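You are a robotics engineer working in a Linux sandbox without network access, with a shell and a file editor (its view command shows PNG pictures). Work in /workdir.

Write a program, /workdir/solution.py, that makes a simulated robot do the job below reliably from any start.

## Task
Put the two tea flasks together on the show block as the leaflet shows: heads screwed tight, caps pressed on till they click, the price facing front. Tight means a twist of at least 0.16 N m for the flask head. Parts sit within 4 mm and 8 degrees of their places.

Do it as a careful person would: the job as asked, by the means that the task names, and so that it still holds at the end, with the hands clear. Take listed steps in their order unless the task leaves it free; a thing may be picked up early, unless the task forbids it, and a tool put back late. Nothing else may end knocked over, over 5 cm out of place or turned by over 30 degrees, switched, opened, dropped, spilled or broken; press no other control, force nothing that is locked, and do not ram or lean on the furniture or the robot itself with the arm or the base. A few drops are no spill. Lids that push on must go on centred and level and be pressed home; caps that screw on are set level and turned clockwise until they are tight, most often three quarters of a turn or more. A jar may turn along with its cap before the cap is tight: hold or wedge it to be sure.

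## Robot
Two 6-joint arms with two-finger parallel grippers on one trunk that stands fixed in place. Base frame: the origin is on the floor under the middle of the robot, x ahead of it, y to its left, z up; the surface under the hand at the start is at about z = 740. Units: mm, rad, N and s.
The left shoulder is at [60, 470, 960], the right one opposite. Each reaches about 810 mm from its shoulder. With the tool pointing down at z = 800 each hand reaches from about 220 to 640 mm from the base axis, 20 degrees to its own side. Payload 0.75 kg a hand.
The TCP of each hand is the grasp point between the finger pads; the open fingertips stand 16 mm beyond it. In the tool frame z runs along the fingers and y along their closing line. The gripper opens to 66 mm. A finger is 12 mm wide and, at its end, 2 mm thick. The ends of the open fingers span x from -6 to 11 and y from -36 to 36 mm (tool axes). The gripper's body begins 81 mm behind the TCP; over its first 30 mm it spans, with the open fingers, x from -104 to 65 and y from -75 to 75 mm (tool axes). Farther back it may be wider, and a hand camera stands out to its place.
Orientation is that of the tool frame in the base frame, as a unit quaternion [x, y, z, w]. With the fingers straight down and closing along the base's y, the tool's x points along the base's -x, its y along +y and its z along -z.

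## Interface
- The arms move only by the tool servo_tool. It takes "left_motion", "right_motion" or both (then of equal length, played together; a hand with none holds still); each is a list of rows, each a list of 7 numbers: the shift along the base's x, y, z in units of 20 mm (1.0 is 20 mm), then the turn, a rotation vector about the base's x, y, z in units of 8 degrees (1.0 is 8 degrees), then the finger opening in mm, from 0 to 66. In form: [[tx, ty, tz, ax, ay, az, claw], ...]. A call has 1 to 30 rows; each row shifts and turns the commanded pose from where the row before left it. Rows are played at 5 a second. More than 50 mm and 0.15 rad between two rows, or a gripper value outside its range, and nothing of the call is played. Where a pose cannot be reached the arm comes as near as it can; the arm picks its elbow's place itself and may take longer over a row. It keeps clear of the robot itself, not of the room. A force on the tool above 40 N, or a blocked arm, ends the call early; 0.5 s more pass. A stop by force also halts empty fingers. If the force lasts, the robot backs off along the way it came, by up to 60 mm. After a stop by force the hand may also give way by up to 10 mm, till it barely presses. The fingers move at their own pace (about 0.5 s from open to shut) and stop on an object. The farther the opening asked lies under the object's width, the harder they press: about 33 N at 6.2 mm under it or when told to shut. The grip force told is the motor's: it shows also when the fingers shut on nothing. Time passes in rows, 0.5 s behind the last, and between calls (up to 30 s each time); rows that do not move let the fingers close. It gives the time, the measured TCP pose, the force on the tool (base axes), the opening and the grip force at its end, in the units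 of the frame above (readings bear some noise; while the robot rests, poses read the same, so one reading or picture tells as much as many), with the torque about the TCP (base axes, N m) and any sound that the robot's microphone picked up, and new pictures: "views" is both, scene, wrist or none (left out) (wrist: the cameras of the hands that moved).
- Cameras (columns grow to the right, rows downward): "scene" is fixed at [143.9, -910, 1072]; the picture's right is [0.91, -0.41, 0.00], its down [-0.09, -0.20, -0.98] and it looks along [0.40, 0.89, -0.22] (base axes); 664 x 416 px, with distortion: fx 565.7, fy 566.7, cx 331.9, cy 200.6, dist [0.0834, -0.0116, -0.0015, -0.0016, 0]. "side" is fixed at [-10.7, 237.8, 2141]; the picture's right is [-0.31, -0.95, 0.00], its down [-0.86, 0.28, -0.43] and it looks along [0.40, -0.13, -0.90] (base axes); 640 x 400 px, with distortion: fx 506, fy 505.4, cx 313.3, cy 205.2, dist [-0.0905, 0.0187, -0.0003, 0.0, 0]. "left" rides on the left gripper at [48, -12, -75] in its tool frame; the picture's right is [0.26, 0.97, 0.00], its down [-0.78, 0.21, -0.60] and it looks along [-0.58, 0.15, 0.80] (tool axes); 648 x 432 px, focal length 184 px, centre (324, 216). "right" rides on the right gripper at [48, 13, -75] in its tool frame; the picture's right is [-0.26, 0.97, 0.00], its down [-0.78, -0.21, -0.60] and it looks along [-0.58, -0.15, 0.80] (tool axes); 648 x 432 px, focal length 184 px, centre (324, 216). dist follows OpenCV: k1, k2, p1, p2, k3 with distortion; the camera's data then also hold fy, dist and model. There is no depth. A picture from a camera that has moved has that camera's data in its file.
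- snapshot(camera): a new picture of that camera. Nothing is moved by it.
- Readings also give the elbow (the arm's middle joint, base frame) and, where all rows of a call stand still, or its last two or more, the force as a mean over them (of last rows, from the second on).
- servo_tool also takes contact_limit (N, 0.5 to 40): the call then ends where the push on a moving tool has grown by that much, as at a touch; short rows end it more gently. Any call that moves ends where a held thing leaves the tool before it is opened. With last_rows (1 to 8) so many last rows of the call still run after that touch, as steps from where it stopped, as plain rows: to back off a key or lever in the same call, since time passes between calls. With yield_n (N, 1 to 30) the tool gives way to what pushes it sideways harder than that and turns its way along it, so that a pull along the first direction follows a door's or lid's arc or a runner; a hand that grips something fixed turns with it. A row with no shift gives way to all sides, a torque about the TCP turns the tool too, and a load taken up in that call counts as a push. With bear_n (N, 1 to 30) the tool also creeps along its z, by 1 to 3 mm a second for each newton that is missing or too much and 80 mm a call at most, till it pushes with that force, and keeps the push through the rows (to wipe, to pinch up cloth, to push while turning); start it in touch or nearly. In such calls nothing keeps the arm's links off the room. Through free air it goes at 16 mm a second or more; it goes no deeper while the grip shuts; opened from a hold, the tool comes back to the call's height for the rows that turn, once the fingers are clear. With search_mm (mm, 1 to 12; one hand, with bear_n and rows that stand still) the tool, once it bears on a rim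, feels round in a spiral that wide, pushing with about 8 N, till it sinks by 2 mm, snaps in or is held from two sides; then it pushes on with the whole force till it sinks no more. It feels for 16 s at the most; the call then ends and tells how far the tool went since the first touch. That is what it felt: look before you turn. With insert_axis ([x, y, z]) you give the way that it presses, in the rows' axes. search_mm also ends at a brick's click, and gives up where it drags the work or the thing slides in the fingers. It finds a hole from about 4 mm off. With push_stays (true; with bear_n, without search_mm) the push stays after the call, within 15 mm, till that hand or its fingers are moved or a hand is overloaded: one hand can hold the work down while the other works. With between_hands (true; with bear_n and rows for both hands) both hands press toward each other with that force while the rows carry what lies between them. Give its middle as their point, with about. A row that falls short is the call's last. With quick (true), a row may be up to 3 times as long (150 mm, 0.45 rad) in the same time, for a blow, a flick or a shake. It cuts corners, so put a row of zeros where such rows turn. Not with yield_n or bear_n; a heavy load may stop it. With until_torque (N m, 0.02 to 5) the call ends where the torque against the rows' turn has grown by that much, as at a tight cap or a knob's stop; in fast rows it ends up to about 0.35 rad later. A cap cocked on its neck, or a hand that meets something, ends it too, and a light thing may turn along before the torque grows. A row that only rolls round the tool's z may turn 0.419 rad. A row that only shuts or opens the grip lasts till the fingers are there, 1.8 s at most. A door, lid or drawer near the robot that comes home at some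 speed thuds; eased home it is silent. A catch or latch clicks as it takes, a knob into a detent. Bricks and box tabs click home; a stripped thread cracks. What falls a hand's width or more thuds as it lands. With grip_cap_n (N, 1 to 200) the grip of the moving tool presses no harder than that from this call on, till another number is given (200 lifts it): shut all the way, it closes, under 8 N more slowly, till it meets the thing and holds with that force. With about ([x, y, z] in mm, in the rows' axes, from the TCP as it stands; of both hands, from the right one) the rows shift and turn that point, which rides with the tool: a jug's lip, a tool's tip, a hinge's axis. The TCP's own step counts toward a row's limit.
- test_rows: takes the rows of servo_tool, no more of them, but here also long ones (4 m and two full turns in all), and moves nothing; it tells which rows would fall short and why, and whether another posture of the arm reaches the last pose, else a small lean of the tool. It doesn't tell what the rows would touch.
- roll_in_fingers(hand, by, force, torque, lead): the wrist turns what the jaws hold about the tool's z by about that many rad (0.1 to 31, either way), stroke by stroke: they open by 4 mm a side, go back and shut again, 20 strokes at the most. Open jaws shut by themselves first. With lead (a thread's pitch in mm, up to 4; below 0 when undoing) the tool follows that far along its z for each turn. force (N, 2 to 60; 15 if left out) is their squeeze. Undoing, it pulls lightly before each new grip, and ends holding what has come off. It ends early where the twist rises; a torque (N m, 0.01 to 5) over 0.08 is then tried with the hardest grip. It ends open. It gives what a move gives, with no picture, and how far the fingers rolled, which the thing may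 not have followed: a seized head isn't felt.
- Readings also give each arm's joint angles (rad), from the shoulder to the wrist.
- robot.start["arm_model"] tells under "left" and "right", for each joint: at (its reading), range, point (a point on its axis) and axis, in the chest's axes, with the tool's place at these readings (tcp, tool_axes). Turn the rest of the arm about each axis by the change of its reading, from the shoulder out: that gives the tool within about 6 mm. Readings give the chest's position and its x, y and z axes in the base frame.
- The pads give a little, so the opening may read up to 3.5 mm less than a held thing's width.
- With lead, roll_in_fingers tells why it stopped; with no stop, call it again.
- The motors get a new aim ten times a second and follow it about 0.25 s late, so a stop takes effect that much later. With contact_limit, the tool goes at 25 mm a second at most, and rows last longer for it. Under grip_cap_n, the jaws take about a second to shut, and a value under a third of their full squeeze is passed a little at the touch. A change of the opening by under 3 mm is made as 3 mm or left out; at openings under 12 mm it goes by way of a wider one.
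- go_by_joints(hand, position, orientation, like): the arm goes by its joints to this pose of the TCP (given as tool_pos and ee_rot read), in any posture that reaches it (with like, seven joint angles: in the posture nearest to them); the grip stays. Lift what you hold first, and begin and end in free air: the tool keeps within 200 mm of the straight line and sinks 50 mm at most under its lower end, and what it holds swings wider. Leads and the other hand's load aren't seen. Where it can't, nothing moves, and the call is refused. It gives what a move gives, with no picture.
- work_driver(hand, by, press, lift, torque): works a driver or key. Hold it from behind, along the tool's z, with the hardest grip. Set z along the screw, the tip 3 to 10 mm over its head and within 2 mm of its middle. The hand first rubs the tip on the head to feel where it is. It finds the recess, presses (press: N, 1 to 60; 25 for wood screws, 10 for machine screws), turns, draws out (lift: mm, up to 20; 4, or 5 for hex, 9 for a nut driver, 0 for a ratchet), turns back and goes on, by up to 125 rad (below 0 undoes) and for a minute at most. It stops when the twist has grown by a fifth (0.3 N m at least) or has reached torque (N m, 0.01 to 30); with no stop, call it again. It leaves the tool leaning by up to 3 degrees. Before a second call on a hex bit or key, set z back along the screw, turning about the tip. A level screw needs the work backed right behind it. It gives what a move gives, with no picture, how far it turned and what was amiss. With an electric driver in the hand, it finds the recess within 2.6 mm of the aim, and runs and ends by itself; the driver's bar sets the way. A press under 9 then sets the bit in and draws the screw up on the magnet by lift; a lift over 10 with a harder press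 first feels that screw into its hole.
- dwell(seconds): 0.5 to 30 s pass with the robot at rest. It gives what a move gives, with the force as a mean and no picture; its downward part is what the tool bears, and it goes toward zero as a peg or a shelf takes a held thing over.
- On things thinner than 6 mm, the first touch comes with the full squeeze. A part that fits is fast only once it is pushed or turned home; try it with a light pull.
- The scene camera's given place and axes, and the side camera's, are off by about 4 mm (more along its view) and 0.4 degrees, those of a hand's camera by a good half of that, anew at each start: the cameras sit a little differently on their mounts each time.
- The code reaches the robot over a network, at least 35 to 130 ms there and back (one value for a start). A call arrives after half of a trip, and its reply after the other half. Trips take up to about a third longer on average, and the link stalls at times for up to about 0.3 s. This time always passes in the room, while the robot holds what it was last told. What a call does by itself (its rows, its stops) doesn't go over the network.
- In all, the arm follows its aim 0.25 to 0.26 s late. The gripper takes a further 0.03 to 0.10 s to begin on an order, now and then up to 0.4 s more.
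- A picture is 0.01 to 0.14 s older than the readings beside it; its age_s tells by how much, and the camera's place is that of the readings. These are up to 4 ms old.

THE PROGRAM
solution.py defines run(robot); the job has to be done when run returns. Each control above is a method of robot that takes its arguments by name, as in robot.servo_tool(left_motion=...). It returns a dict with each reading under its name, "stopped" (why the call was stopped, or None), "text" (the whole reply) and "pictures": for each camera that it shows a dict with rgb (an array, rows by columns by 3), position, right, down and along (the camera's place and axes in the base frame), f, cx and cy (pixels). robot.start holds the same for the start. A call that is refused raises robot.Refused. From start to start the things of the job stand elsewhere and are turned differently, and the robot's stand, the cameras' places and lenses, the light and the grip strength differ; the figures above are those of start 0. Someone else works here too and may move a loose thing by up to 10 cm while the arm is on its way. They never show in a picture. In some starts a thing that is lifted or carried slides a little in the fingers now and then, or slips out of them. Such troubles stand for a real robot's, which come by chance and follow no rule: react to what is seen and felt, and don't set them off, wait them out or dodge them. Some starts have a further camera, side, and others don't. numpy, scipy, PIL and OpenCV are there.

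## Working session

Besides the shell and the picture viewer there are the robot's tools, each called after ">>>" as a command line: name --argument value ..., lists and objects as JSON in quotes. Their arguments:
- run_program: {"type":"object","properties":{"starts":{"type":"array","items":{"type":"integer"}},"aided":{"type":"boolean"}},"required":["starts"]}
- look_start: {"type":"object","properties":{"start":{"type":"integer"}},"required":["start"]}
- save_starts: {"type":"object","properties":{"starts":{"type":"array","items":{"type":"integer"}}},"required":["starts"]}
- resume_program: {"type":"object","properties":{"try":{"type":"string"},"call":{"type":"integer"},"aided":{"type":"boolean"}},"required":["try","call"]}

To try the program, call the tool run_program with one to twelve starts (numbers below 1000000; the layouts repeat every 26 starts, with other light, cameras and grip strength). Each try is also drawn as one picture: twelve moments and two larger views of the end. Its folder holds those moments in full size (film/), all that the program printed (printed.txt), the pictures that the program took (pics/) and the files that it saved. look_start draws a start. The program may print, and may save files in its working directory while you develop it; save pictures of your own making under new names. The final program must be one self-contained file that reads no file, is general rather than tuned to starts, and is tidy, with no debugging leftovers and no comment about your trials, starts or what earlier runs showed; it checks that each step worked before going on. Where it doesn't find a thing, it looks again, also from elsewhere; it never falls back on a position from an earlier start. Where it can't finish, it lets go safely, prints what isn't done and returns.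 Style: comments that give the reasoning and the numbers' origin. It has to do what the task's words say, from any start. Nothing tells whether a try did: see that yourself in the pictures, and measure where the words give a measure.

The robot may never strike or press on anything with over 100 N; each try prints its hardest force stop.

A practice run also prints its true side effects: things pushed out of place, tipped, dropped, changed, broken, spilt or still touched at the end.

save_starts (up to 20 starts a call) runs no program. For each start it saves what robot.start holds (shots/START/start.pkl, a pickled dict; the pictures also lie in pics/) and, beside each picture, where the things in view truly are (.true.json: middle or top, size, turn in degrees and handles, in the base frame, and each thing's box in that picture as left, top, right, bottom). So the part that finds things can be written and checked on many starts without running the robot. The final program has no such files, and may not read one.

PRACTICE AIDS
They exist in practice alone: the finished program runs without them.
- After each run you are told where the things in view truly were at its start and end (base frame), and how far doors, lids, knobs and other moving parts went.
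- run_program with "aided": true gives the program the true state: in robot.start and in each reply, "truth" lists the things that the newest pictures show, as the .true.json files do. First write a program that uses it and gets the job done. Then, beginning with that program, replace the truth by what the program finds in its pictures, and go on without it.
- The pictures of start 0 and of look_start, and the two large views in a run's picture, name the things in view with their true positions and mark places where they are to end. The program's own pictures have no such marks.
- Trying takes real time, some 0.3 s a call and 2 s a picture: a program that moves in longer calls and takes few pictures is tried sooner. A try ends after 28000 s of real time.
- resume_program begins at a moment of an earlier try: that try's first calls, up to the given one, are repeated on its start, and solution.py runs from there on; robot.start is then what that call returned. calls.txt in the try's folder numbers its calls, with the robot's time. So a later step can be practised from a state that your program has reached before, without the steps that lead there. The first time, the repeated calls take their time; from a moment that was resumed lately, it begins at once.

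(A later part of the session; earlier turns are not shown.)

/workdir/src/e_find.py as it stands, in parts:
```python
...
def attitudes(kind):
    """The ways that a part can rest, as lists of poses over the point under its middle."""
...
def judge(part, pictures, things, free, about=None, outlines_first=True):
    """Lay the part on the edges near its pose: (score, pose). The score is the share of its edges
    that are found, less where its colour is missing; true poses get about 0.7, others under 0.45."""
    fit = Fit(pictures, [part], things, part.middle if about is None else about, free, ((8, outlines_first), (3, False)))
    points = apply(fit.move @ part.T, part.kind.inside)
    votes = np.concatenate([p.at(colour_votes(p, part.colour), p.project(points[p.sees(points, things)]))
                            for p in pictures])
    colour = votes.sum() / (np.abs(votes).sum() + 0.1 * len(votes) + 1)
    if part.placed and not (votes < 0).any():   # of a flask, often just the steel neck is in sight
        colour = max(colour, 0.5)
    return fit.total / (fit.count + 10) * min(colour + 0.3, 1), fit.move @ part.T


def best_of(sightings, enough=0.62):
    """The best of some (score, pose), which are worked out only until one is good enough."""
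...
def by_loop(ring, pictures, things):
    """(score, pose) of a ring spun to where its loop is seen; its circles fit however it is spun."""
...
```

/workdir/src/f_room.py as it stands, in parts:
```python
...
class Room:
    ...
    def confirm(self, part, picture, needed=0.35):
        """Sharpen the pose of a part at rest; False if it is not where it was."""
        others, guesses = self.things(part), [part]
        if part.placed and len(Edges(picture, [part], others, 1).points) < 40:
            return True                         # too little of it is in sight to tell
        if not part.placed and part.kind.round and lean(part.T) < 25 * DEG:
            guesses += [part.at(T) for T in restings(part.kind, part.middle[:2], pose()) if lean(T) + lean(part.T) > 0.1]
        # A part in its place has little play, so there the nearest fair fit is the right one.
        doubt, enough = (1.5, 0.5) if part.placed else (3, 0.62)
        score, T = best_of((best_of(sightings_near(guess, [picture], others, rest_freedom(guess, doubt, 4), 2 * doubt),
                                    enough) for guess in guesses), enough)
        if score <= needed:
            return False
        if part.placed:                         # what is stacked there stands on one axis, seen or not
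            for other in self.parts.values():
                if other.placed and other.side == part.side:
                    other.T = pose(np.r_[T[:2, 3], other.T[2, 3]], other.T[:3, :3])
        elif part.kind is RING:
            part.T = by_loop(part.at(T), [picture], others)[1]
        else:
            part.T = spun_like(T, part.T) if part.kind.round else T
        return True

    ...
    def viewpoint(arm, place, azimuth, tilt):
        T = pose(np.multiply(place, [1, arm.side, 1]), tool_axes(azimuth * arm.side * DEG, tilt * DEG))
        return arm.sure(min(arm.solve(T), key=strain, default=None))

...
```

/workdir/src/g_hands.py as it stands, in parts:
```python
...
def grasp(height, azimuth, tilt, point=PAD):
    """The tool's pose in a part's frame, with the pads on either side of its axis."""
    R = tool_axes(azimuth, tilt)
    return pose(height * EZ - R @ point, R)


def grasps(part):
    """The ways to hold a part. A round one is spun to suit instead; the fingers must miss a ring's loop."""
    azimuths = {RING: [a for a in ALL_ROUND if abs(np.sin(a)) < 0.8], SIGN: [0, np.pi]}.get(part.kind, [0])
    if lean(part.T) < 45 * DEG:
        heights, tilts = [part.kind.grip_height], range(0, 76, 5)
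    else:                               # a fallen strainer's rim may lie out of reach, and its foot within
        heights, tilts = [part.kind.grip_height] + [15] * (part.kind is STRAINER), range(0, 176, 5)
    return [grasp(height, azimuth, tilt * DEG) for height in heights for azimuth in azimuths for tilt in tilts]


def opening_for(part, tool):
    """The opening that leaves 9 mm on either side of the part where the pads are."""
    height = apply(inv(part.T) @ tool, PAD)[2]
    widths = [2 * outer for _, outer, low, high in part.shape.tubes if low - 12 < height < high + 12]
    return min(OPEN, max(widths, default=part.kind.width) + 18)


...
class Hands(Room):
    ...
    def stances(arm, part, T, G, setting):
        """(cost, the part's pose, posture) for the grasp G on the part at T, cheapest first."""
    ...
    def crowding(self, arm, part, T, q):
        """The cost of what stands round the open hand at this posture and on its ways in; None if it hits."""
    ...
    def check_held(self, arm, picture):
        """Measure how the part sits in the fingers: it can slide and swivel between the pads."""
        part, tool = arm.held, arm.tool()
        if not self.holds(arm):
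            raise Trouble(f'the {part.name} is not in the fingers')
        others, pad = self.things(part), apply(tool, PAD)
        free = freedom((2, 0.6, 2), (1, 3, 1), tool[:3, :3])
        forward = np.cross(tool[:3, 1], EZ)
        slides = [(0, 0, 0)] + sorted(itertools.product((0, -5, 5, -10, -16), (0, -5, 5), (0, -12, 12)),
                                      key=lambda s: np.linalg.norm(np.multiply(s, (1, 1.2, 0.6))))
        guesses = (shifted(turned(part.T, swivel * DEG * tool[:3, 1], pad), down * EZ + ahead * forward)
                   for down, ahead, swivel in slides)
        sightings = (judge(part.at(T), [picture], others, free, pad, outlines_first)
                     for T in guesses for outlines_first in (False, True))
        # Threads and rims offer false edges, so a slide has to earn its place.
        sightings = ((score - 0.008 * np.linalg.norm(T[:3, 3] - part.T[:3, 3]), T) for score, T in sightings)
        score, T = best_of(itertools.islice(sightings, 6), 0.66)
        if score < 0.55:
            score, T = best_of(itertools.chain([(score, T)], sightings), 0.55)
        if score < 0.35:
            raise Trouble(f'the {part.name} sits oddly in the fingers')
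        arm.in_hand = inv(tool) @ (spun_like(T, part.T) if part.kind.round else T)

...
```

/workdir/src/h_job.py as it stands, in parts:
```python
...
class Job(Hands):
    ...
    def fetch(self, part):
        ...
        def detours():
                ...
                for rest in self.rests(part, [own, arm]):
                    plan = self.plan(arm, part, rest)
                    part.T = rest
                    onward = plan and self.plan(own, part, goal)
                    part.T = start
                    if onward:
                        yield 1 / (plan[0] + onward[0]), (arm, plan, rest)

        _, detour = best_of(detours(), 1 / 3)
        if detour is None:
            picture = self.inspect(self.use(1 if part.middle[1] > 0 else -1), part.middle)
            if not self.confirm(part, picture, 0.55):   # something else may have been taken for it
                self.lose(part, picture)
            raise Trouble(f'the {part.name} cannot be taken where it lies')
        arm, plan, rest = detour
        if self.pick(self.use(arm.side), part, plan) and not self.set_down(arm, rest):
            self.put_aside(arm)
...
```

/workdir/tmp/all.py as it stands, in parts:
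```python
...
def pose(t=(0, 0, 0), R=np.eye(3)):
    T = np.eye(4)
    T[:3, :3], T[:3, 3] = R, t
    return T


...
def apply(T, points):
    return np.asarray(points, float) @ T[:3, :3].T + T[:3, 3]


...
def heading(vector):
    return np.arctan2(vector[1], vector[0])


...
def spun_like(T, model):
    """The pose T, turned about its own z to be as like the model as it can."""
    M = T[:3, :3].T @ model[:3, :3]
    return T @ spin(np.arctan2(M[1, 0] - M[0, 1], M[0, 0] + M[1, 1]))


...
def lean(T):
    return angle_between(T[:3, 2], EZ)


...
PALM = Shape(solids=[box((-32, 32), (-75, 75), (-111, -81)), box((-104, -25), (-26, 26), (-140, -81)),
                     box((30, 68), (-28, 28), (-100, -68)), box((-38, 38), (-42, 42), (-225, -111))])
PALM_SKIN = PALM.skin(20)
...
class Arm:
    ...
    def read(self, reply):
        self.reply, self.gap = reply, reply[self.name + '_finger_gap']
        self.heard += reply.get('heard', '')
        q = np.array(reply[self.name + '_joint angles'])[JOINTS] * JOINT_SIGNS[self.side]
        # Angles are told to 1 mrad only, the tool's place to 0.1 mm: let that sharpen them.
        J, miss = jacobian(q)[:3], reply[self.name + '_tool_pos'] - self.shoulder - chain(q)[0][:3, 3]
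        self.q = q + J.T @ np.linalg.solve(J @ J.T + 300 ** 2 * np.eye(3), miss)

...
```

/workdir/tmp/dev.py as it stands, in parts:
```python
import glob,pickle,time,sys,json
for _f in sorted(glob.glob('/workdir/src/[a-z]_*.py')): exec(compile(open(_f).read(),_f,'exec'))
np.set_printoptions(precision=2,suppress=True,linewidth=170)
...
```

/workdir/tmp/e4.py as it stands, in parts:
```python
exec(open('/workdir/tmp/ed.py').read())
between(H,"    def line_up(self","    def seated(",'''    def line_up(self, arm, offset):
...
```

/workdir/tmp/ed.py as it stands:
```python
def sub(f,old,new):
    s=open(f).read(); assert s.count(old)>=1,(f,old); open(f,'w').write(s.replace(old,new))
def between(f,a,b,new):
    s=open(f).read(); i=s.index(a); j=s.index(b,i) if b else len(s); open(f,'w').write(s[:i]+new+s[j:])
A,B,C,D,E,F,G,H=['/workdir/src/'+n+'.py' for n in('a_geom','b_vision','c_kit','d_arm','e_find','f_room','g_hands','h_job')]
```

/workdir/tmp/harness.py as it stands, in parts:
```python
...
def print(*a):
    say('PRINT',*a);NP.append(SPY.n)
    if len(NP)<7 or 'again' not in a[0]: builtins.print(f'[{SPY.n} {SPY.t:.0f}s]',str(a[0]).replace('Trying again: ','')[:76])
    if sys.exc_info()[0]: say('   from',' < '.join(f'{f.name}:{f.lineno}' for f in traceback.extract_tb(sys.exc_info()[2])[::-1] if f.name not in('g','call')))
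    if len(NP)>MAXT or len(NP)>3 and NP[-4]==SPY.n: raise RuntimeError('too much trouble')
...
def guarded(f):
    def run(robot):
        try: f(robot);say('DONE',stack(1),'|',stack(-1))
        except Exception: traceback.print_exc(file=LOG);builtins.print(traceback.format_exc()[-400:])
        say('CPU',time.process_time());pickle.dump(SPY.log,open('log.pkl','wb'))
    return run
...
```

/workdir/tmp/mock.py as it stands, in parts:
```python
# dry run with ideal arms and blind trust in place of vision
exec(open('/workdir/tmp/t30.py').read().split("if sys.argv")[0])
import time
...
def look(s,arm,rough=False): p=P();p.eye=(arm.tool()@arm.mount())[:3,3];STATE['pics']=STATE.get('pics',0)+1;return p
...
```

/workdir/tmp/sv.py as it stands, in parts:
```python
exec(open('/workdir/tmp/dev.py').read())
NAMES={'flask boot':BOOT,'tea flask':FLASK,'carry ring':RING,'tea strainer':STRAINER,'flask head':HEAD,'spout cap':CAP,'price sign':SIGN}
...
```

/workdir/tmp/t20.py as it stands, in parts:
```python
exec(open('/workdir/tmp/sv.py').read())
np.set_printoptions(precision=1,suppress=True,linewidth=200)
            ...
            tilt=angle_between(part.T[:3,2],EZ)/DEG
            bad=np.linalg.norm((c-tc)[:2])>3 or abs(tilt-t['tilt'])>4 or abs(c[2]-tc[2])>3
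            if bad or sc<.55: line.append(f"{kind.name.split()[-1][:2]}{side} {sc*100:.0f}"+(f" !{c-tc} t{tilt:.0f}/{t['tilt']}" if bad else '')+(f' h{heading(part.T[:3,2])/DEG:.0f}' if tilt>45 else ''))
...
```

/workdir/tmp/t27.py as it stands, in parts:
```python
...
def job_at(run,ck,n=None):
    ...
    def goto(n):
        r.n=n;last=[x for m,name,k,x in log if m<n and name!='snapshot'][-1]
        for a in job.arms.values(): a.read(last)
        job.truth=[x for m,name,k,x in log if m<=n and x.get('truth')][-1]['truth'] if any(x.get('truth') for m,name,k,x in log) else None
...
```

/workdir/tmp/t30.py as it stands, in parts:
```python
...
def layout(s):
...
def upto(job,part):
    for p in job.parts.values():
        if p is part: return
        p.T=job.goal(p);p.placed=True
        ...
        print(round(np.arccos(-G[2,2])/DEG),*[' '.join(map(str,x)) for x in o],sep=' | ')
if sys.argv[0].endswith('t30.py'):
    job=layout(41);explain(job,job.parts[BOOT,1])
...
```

```bash
cd /workdir; cat > tmp/e5.py <<'EOF'
exec(open('/workdir/tmp/ed.py').read())
sub(E,'''    points = apply(fit.move @ part.T, part.kind.inside)
''','''    T = spun_like(fit.move @ part.T, part.T) if part.kind.round else fit.move @ part.T
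    points = apply(T, part.kind.inside)
''')
sub(E,"min(colour + 0.3, 1), fit.move @ part.T","min(colour + 0.3, 1), T")
sub(F,'''        elif part.kind is RING:
            part.T = by_loop(part.at(T), [picture], others)[1]
        else:
            part.T = spun_like(T, part.T) if part.kind.round else T
''','''        else:
            part.T = by_loop(part.at(T), [picture], others)[1] if part.kind is RING else T
''')
sub(G,"inv(tool) @ (spun_like(T, part.T) if part.kind.round else T)","inv(tool) @ T")
sub(G,"[15] * (part.kind is STRAINER), range(0, 176, 5)","[15, 9] * (part.kind is STRAINER), range(0, 176, 3)")
sub(H,"best_of(detours(), 1 / 3)","best_of(detours(), 1 / 6)")
EOF
python3 tmp/e5.py; cat > tmp/t46.py <<'EOF'
exec(open('/workdir/tmp/t30.py').read().split("if sys.argv")[0])
rng=np.random.default_rng(0)
for s,c,az in ((34,(771,298),5),(36,(775,-310),0),(48,(778,350),6),(48,(771,358),-10)):
    job=layout(s);side=int(np.sign(c[1]));p=job.parts[STRAINER,side];arm=job.arms[side];upto(job,p)
    print(p.middle+job.K,heading(p.T[:3,2])/DEG)
    p.T=pose(np.r_[np.subtract(c,job.K[:2]),740],rot(az*DEG*EZ))@attitudes(STRAINER)[1][0]
    for k in range(5):
        arm.x=rng.normal(size=24)*Arm.DOUBT*(k>0);arm.x[18:]=0;arm.x[6:8]*=.7;arm.q=job.viewpoint(arm,*VIEWS[0])
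        o=[]
        for G in grasps(p):
            st=job.stances(arm,p,p.T,G,False)
            for cost,T,q in st:
                cr=job.crowding(arm,p,T,q) if cost<40 else None
                if cr is not None: o.append((round(cost+cr,1),round(apply(G,PAD)[2]),round(np.arccos(-G[2,2])/DEG),round((T@G)[2,1],2),round(q[1],2),round(10-10*(cr/3)**.5,1)))
        print(s,arm.x[:6]/DEG,arm.x[6:9],len(o),[tuple(map(float,x)) for x in sorted(o)[:2]])
EOF
time python3 tmp/t46.py
```

```text
leaflet 0.76 [160.52  -0.36 746.  ]
[766.53 290.46 760.25] -2.2216649458970763
34 [ 0. -0.  0.  0. -0.  0.] [ 0.  0. -0.] 18 [(4.7, 9.0, 132.0, -0.17, 1.14, 1.9), (7.3, 9.0, 132.0, -0.17, 1.14, 1.9)]
34 [ 1.36  0.09 -0.74 -4.15 -0.46  0.55] [-7.07 -1.46 -0.64] 10 [(10.0, 9.0, 132.0, -0.17, 1.17, 1.9), (12.6, 9.0, 132.0, -0.17, 1.17, 1.9)]
34 [ 2.7   1.32  0.36 -5.44 -0.    1.64] [-9.02  2.77  1.72] 4 [(14.6, 9.0, 132.0, -0.17, 1.18, 1.9), (17.2, 9.0, 132.0, -0.17, 1.18, 1.9)]
34 [ 1.51 -0.62  1.82 -5.94 -0.66  2.34] [ 0.34 14.02  0.75] 4 [(13.1, 9.0, 132.0, -0.17, 1.18, 1.9), (15.5, 9.0, 132.0, -0.17, 1.18, 1.9)]
34 [ 0.24 -0.59 -1.34 -6.31  0.5   2.47] [-1.15 -7.52  3.49] 10 [(8.8, 9.0, 132.0, -0.17, 1.17, 1.9), (11.1, 9.0, 132.0, -0.17, 1.17, 1.9)]
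leaflet 0.65 [168.62  15.71 746.  ]
[ 774.88 -312.48  754.57] 0.5776232336816401
36 [ 0.  0.  0. -0. -0. -0.] [-0.  0. -0.] 26 [(3.1, 9.0, 135.0, 0.0, 1.15, 6.6), (4.0, 9.0, 132.0, 0.17, 1.14, 2.3)]
36 [ 0.48 -0.36 -1.9  -0.49 -0.8   2.7 ] [-2.02  0.58 -3.4 ] 21 [(4.0, 9.0, 135.0, 0.0, 1.15, 6.6), (4.5, 9.0, 132.0, 0.17, 1.14, 2.3)]
36 [2.47 0.92 1.07 0.21 0.92 0.93] [ 4.29 -1.07 -5.9 ] 37 [(1.1, 9.0, 135.0, 0.0, 1.12, 6.6), (1.6, 9.0, 132.0, 0.0, 1.14, 7.0)]
36 [ 1.63 -0.05 -0.28  7.39 -1.28 -1.46] [-3.31  4.1  -2.65] 20 [(5.5, 9.0, 135.0, 0.17, 1.14, 1.7), (6.2, 9.0, 135.0, 0.0, 1.17, 6.6)]
36 [-0.01 -0.56 -0.87 13.8  -0.08 -5.04] [-4.54  4.75 -2.  ] 20 [(5.5, 9.0, 135.0, 0.17, 1.14, 1.7), (5.9, 9.0, 132.0, 0.17, 1.15, 2.3)]
leaflet 0.68 [161.66   8.38 746.  ]
[775.94 350.1  756.34] 0.131053713202881
48 [ 0. -0.  0. -0.  0.  0.] [-0.  0. -0.] 25 [(2.2, 9.0, 135.0, 0.0, 1.14, 5.9), (3.6, 9.0, 138.0, 0.0, 1.13, 1.3)]
48 [-0.01  0.77 -0.61 -0.84 -1.42 -2.07] [19.29  7.29 -3.13] 58 [(0.4, 9.0, 126.0, 0.0, 1.11, 6.9), (0.5, 15.0, 129.0, 0.0, 1.11, 7.4)]
48 [-0.96  0.73 -1.17 -6.45  0.64  1.89] [-6.71  3.94 -1.17] 16 [(6.9, 9.0, 138.0, 0.0, 1.16, 1.3), (7.7, 9.0, 135.0, 0.0, 1.17, 5.9)]
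48 [ 1.84 -1.11  1.03  0.8  -0.8  -0.72] [-6.44  4.73  1.39] 2 [(17.9, 9.0, 138.0, 0.0, 1.2, 1.3), (19.3, 9.0, 138.0, 0.0, 1.2, 1.3)]
48 [ 0.48 -1.07  1.19 -7.67 -1.04  0.59] [10.24  1.95 -0.99] 40 [(1.2, 9.0, 132.0, 0.0, 1.13, 7.0), (1.4, 9.0, 135.0, 0.0, 1.12, 5.9)]
leaflet 0.68 [161.66   8.38 746.  ]
[775.94 350.1  756.34] 0.131053713202881
48 [-0.  0.  0. -0. -0. -0.] [ 0. -0. -0.] 9 [(3.4, 9.0, 126.0, 0.17, 1.13, 2.2), (8.3, 9.0, 126.0, 0.17, 1.13, 2.2)]
48 [-1.19 -0.49 -0.98 -2.79 -1.    0.92] [ 5.56 -3.36 -0.83] 11 [(2.8, 9.0, 126.0, 0.17, 1.11, 2.2), (3.1, 15.0, 126.0, 0.17, 1.13, 2.7)]
48 [-0.58  0.16  0.05  4.95 -0.32 -7.42] [-5.32  1.29 -1.76] 3 [(5.5, 9.0, 126.0, 0.17, 1.14, 2.2), (14.3, 15.0, 126.0, 0.17, 1.18, 2.7)]
48 [ 1.43  0.54 -0.15  4.86 -1.5   3.39] [-0.45 -3.8   3.  ] 11 [(3.0, 9.0, 126.0, 0.17, 1.12, 2.2), (6.0, 15.0, 126.0, 0.17, 1.15, 2.7)]
48 [-1.34  1.17 -0.08  3.54 -1.3  -4.85] [-7.34  8.03  4.27] 1 [(12.7, 9.0, 126.0, 0.17, 1.17, 2.2)]
real	0m50.945s
user	0m45.958s
sys	0m0.273s
```

```bash
cd /workdir; cat > tmp/e6.py <<'EOF'
exec(open('/workdir/tmp/ed.py').read())
between(G,"    if lean(part.T) < 45 * DEG:","def opening_for",'''    holds, tilts = [(part.kind.grip_height, PAD)], range(0, 76, 5)
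    if lean(part.T) > 45 * DEG:
        tilts = range(0, 176, 3)
        if part.kind is STRAINER:       # its rim may lie out of reach, and its foot just within that of the pads' ends
            holds += [(15, PAD), (9, PAD + (1.5, 0, 4))]
    return [grasp(height, azimuth, tilt * DEG, point) for height, point in holds for azimuth in azimuths for tilt in tilts]


''')
sub(D,"box((30, 68), (-28, 28), (-100, -68))","box((30, 66), (-28, 28), (-105, -75))")
EOF
python3 tmp/e6.py; time python3 tmp/t46.py | grep -v leaflet
```

```text
[766.53 290.46 760.25] -2.2216649458970763
34 [ 0. -0.  0.  0. -0.  0.] [ 0.  0. -0.] 26 [(3.7, 7.0, 138.0, 0.0, 1.14, 3.6), (3.8, 7.0, 132.0, -0.17, 1.13, 1.1)]
34 [ 1.36  0.09 -0.74 -4.15 -0.46  0.55] [-7.07 -1.46 -0.64] 14 [(5.2, 7.0, 138.0, -0.17, 1.13, 1.1), (6.3, 7.0, 132.0, -0.17, 1.15, 1.1)]
34 [ 2.7   1.32  0.36 -5.44 -0.    1.64] [-9.02  2.77  1.72] 12 [(5.7, 7.0, 138.0, -0.17, 1.14, 1.1), (7.1, 7.0, 138.0, -0.17, 1.14, 1.1)]
34 [ 1.51 -0.62  1.82 -5.94 -0.66  2.34] [ 0.34 14.02  0.75] 12 [(6.1, 7.0, 138.0, -0.17, 1.14, 1.1), (7.4, 7.0, 138.0, -0.17, 1.14, 1.1)]
34 [ 0.24 -0.59 -1.34 -6.31  0.5   2.47] [-1.15 -7.52  3.49] 18 [(5.9, 7.0, 132.0, -0.17, 1.15, 1.1), (6.2, 7.0, 138.0, -0.17, 1.13, 1.1)]
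[ 774.88 -312.48  754.57] 0.5776232336816401
36 [ 0.  0.  0. -0. -0. -0.] [-0.  0. -0.] 36 [(1.0, 7.0, 135.0, 0.0, 1.13, 10.0), (1.3, 7.0, 138.0, 0.0, 1.12, 10.0)]
36 [ 0.48 -0.36 -1.9  -0.49 -0.8   2.7 ] [-2.02  0.58 -3.4 ] 33 [(1.2, 7.0, 138.0, 0.0, 1.13, 10.0), (1.3, 7.0, 135.0, 0.0, 1.14, 10.0)]
36 [2.47 0.92 1.07 0.21 0.92 0.93] [ 4.29 -1.07 -5.9 ] 51 [(0.5, 7.0, 132.0, 0.0, 1.12, 10.0), (0.7, 7.0, 135.0, 0.0, 1.1, 10.0)]
36 [ 1.63 -0.05 -0.28  7.39 -1.28 -1.46] [-3.31  4.1  -2.65] 35 [(1.8, 7.0, 138.0, 0.0, 1.14, 10.0), (2.6, 7.0, 132.0, 0.17, 1.14, 6.1)]
36 [-0.01 -0.56 -0.87 13.8  -0.08 -5.04] [-4.54  4.75 -2.  ] 36 [(1.8, 7.0, 138.0, 0.0, 1.13, 10.0), (2.4, 7.0, 132.0, 0.17, 1.14, 6.1)]
[775.94 350.1  756.34] 0.131053713202881
48 [ 0. -0.  0. -0.  0.  0.] [-0.  0. -0.] 31 [(0.7, 7.0, 135.0, 0.0, 1.12, 9.6), (1.3, 7.0, 132.0, 0.0, 1.14, 10.0)]
48 [-0.01  0.77 -0.61 -0.84 -1.42 -2.07] [19.29  7.29 -3.13] 68 [(0.1, 8.0, 126.0, 0.0, 1.09, 10.0), (0.3, 8.0, 129.0, 0.0, 1.07, 10.0)]
48 [-0.96  0.73 -1.17 -6.45  0.64  1.89] [-6.71  3.94 -1.17] 20 [(2.8, 7.0, 138.0, 0.0, 1.14, 4.9), (3.3, 7.0, 135.0, 0.0, 1.15, 9.6)]
48 [ 1.84 -1.11  1.03  0.8  -0.8  -0.72] [-6.44  4.73  1.39] 6 [(10.2, 7.0, 138.0, 0.0, 1.18, 4.9), (11.6, 7.0, 138.0, 0.0, 1.18, 4.9)]
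48 [ 0.48 -1.07  1.19 -7.67 -1.04  0.59] [10.24  1.95 -0.99] 48 [(0.6, 7.0, 132.0, 0.0, 1.12, 10.0), (0.9, 7.0, 135.0, 0.0, 1.11, 9.6)]
[775.94 350.1  756.34] 0.131053713202881
48 [-0.  0.  0. -0. -0. -0.] [ 0. -0. -0.] 18 [(1.7, 8.0, 126.0, 0.17, 1.12, 5.4), (2.3, 8.0, 129.0, 0.17, 1.09, 3.7)]
48 [-1.19 -0.49 -0.98 -2.79 -1.    0.92] [ 5.56 -3.36 -0.83] 21 [(1.5, 8.0, 123.0, 0.17, 1.12, 6.2), (1.7, 8.0, 126.0, 0.17, 1.09, 5.4)]
48 [-0.58  0.16  0.05  4.95 -0.32 -7.42] [-5.32  1.29 -1.76] 9 [(2.3, 8.0, 129.0, 0.17, 1.1, 3.7), (2.7, 8.0, 126.0, 0.17, 1.13, 5.4)]
48 [ 1.43  0.54 -0.15  4.86 -1.5   3.39] [-0.45 -3.8   3.  ] 20 [(1.7, 8.0, 126.0, 0.17, 1.1, 5.4), (2.3, 8.0, 129.0, 0.17, 1.08, 3.7)]
48 [-1.34  1.17 -0.08  3.54 -1.3  -4.85] [-7.34  8.03  4.27] 8 [(2.7, 8.0, 129.0, 0.17, 1.13, 3.7), (2.8, 7.0, 132.0, 0.17, 1.11, 2.8)]
real	0m50.640s
user	0m47.938s
sys	0m0.324s
```

```bash
cd /workdir; python3 tmp/mock.py 34 && cat > solution.py <<'EOF'
exec(open('/workdir/tmp/harness.py').read())
run=guarded(whole)
EOF
cat > tmp/t47.py <<'EOF'
exec(open('/workdir/tmp/t27.py').read().split("if __name__")[0])
for run,ck,side,ns in (('028_start61',153,-1,(156,160)),('028_start59',181,-1,(184,186))):
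    job=job_at(run,ck);p=job.parts[RING,side];arm=job.arms[side];print(heading(p.T[:3,0])/DEG)
    for n in ns:
        job.goto(n);pic=job.look(arm);print(job.confirm(p,pic),heading(p.T[:3,0])/DEG)
EOF
python3 tmp/t47.py; sed -i "s/bad=np.linalg.norm/bad=kind is RING and abs(heading(part.T[:3,0]))>4*DEG or np.linalg.norm/" tmp/t20.py; time python3 tmp/t20.py
```

```text
leaflet 0.76 [160.52  -0.36 746.  ]
34 robot s 939.3 170 pics 34 strokes cpu 47
-120.74407586057103
True -0.1530776436624006
True 0.10756630742602197
168.2254486003337
True -0.26284337982813644
True -0.20143199876241502
26 9s 
27 19s 
28 9s 
29 7s 
30 11s si0 41 ![ 366.9 -297.1   -9. ] t0/0
31 11s si0 34 ![347.4 202.4  -8.1] t0/0
32 11s si0 34 ![396.   54.5  -8.3] t0/0
33 14s st1 65 ![ 163.5 -159.4  -15.4] t95/0 h78
34 14s bo1 76 ![-0.4 -2.4  4.3] t16/16 st1 71 ![-3.  -0.5  2. ] t84/84 h-2
35 35s 
36 24s si0 39 ![ 358.1 -193.3   -7.5] t0/0
37 30s fl-1 58 ![ 3.1 -0.2 -2.1] t1/0 bo1 70 ![1.2 1.2 0.5] t14/0 si0 39 ![ 347. -208.   -8.] t0/0
38 13s 
39 17s 
40 27s fl1 67 ![ 3.5  0.9 -1.7] t0/0 bo1 68 ![ 1.6  2.6 -2.4] t14/0
41 12s bo-1 79 ![ 1.7 -1.2 -3.1] t10/10 ri-1 40 ![368.3 128.4 -15.7] t0/0 si0 40 ![346.8 195.5  -7.7] t0/0
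42 10s 
43 18s si0 31 ![398.1 192.   -7.7] t0/0 st1 52
44 10s 
45 23s fl1 57 ![ 3.   0.5 -1.6] t0/0 bo1 67 ![ 1.5  1.7 -3.9] t12/12 si0 33 ![331.3 197.2  -8.6] t0/0 st1 60 ![ 1.5  1.3 -3.1] t0/0
46 8s 
47 11s fl1 66 ![ 3.5  1.1 -2.2] t0/0
48 13s si0 44 ![ 345.  -193.2   -7.8] t0/0
50 10s 
real	6m7.203s
user	6m23.711s
sys	0m4.990s
```

```bash
cd /workdir; sed 's#/workdir/src/#/workdir/src_bak_028/#' tmp/dev.py > tmp/dev_old.py; sed 's#tmp/dev.py#tmp/dev_old.py#' tmp/sv.py > tmp/sv_old.py; sed 's#tmp/sv.py#tmp/sv_old.py#' tmp/t20.py > tmp/t20_old.py; python3 tmp/t20_old.py 30 33 41 45; grep -h "spot" runs/028_*/dev.txt | grep -E "False|sign" | cut -c1-120 | head -30
```

```text
30 11s si0 41 ![ 366.9 -297.1   -9. ] t0/0
33 14s st1 64 ![ 163.4 -159.3  -15.5] t95/0 h78
41 16s bo-1 79 ![ 1.7 -1.2 -3.1] t10/10 ri-1 40 ![369.5 126.2 -15.7] t0/0 si0 40 ![346.8 195.5  -7.7] t0/0
45 22s fl1 57 ![ 3.   0.5 -1.6] t0/0 bo1 67 ![ 1.5  1.7 -3.9] t12/12 si0 33 ![331.3 197.2  -8.6] t0/0 st1 60 ![ 1.5  1.3 -3.1] t0/0
[20 40s]  spot price sign True 0.70/1 e-t [ 0.  -0.1 -0.5] tilt 0/0 yaw 0/-90 z748
[20 39s]  spot price sign True 0.78/1 e-t [-0.2  0.1 -0.4] tilt 0/0 yaw -0/-90 z748
[20 39s]  spot price sign True 0.67/1 e-t [ 0.4  0.3 -0.7] tilt 0/0 yaw -0/-90 z748
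[20 38s]  spot price sign True 0.77/1 e-t [ 0.2 -0.  -1. ] tilt 0/0 yaw 0/-90 z748
[20 40s]  spot price sign True 0.74/14 e-t [ 0.1  0.2 -0.8] tilt 0/0 yaw -0/-90 z748
[20 40s]  spot price sign True 0.74/1 e-t [-0.2  0.2 -0.2] tilt 0/0 yaw 0/-90 z748
[20 38s]  spot price sign True 0.75/1 e-t [-0.2  0.5 -0.4] tilt 0/0 yaw 0/-90 z748
[20 39s]  spot price sign True 0.68/1 e-t [ 0.2  0.1 -0.5] tilt 0/0 yaw -0/-90 z748
[202 348s]  spot right carry ring False 0.00/0 
[204 351s]  spot right carry ring False 0.00/0 
[20 40s]  spot price sign True 0.79/1 e-t [ 0.1  0.3 -0.7] tilt 0/0 yaw 0/-90 z748
[208 437s]  spot left strainer False 0.30/112 
[211 446s]  spot left strainer False 0.48/63 
[213 450s]  spot left strainer False 0.40/50 
[215 456s]  spot left strainer False 0.37/136 
[217 466s]  spot left strainer False 0.34/148 
[219 477s]  spot left strainer False 0.36/148 
[221 489s]  spot left strainer False 0.33/136 
[223 502s]  spot left strainer False 0.33/88 
[226 511s]  spot left strainer False 0.32/100 
[228 518s]  spot left strainer False 0.13/52 
[230 524s]  spot left strainer False 0.30/64 
[232 532s]  spot left strainer False 0.20/64 
[234 540s]  spot left strainer False 0.20/64 
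[236 548s]  spot left strainer False 0.20/64 
[238 558s]  spot left strainer False 0.26/64 
[241 579s]  spot left strainer False 0.33/62 
[243 583s]  spot left strainer False 0.33/37 
[245 589s]  spot left strainer False 0.37/136 
[247 598s]  spot left strainer False 0.31/136 
```

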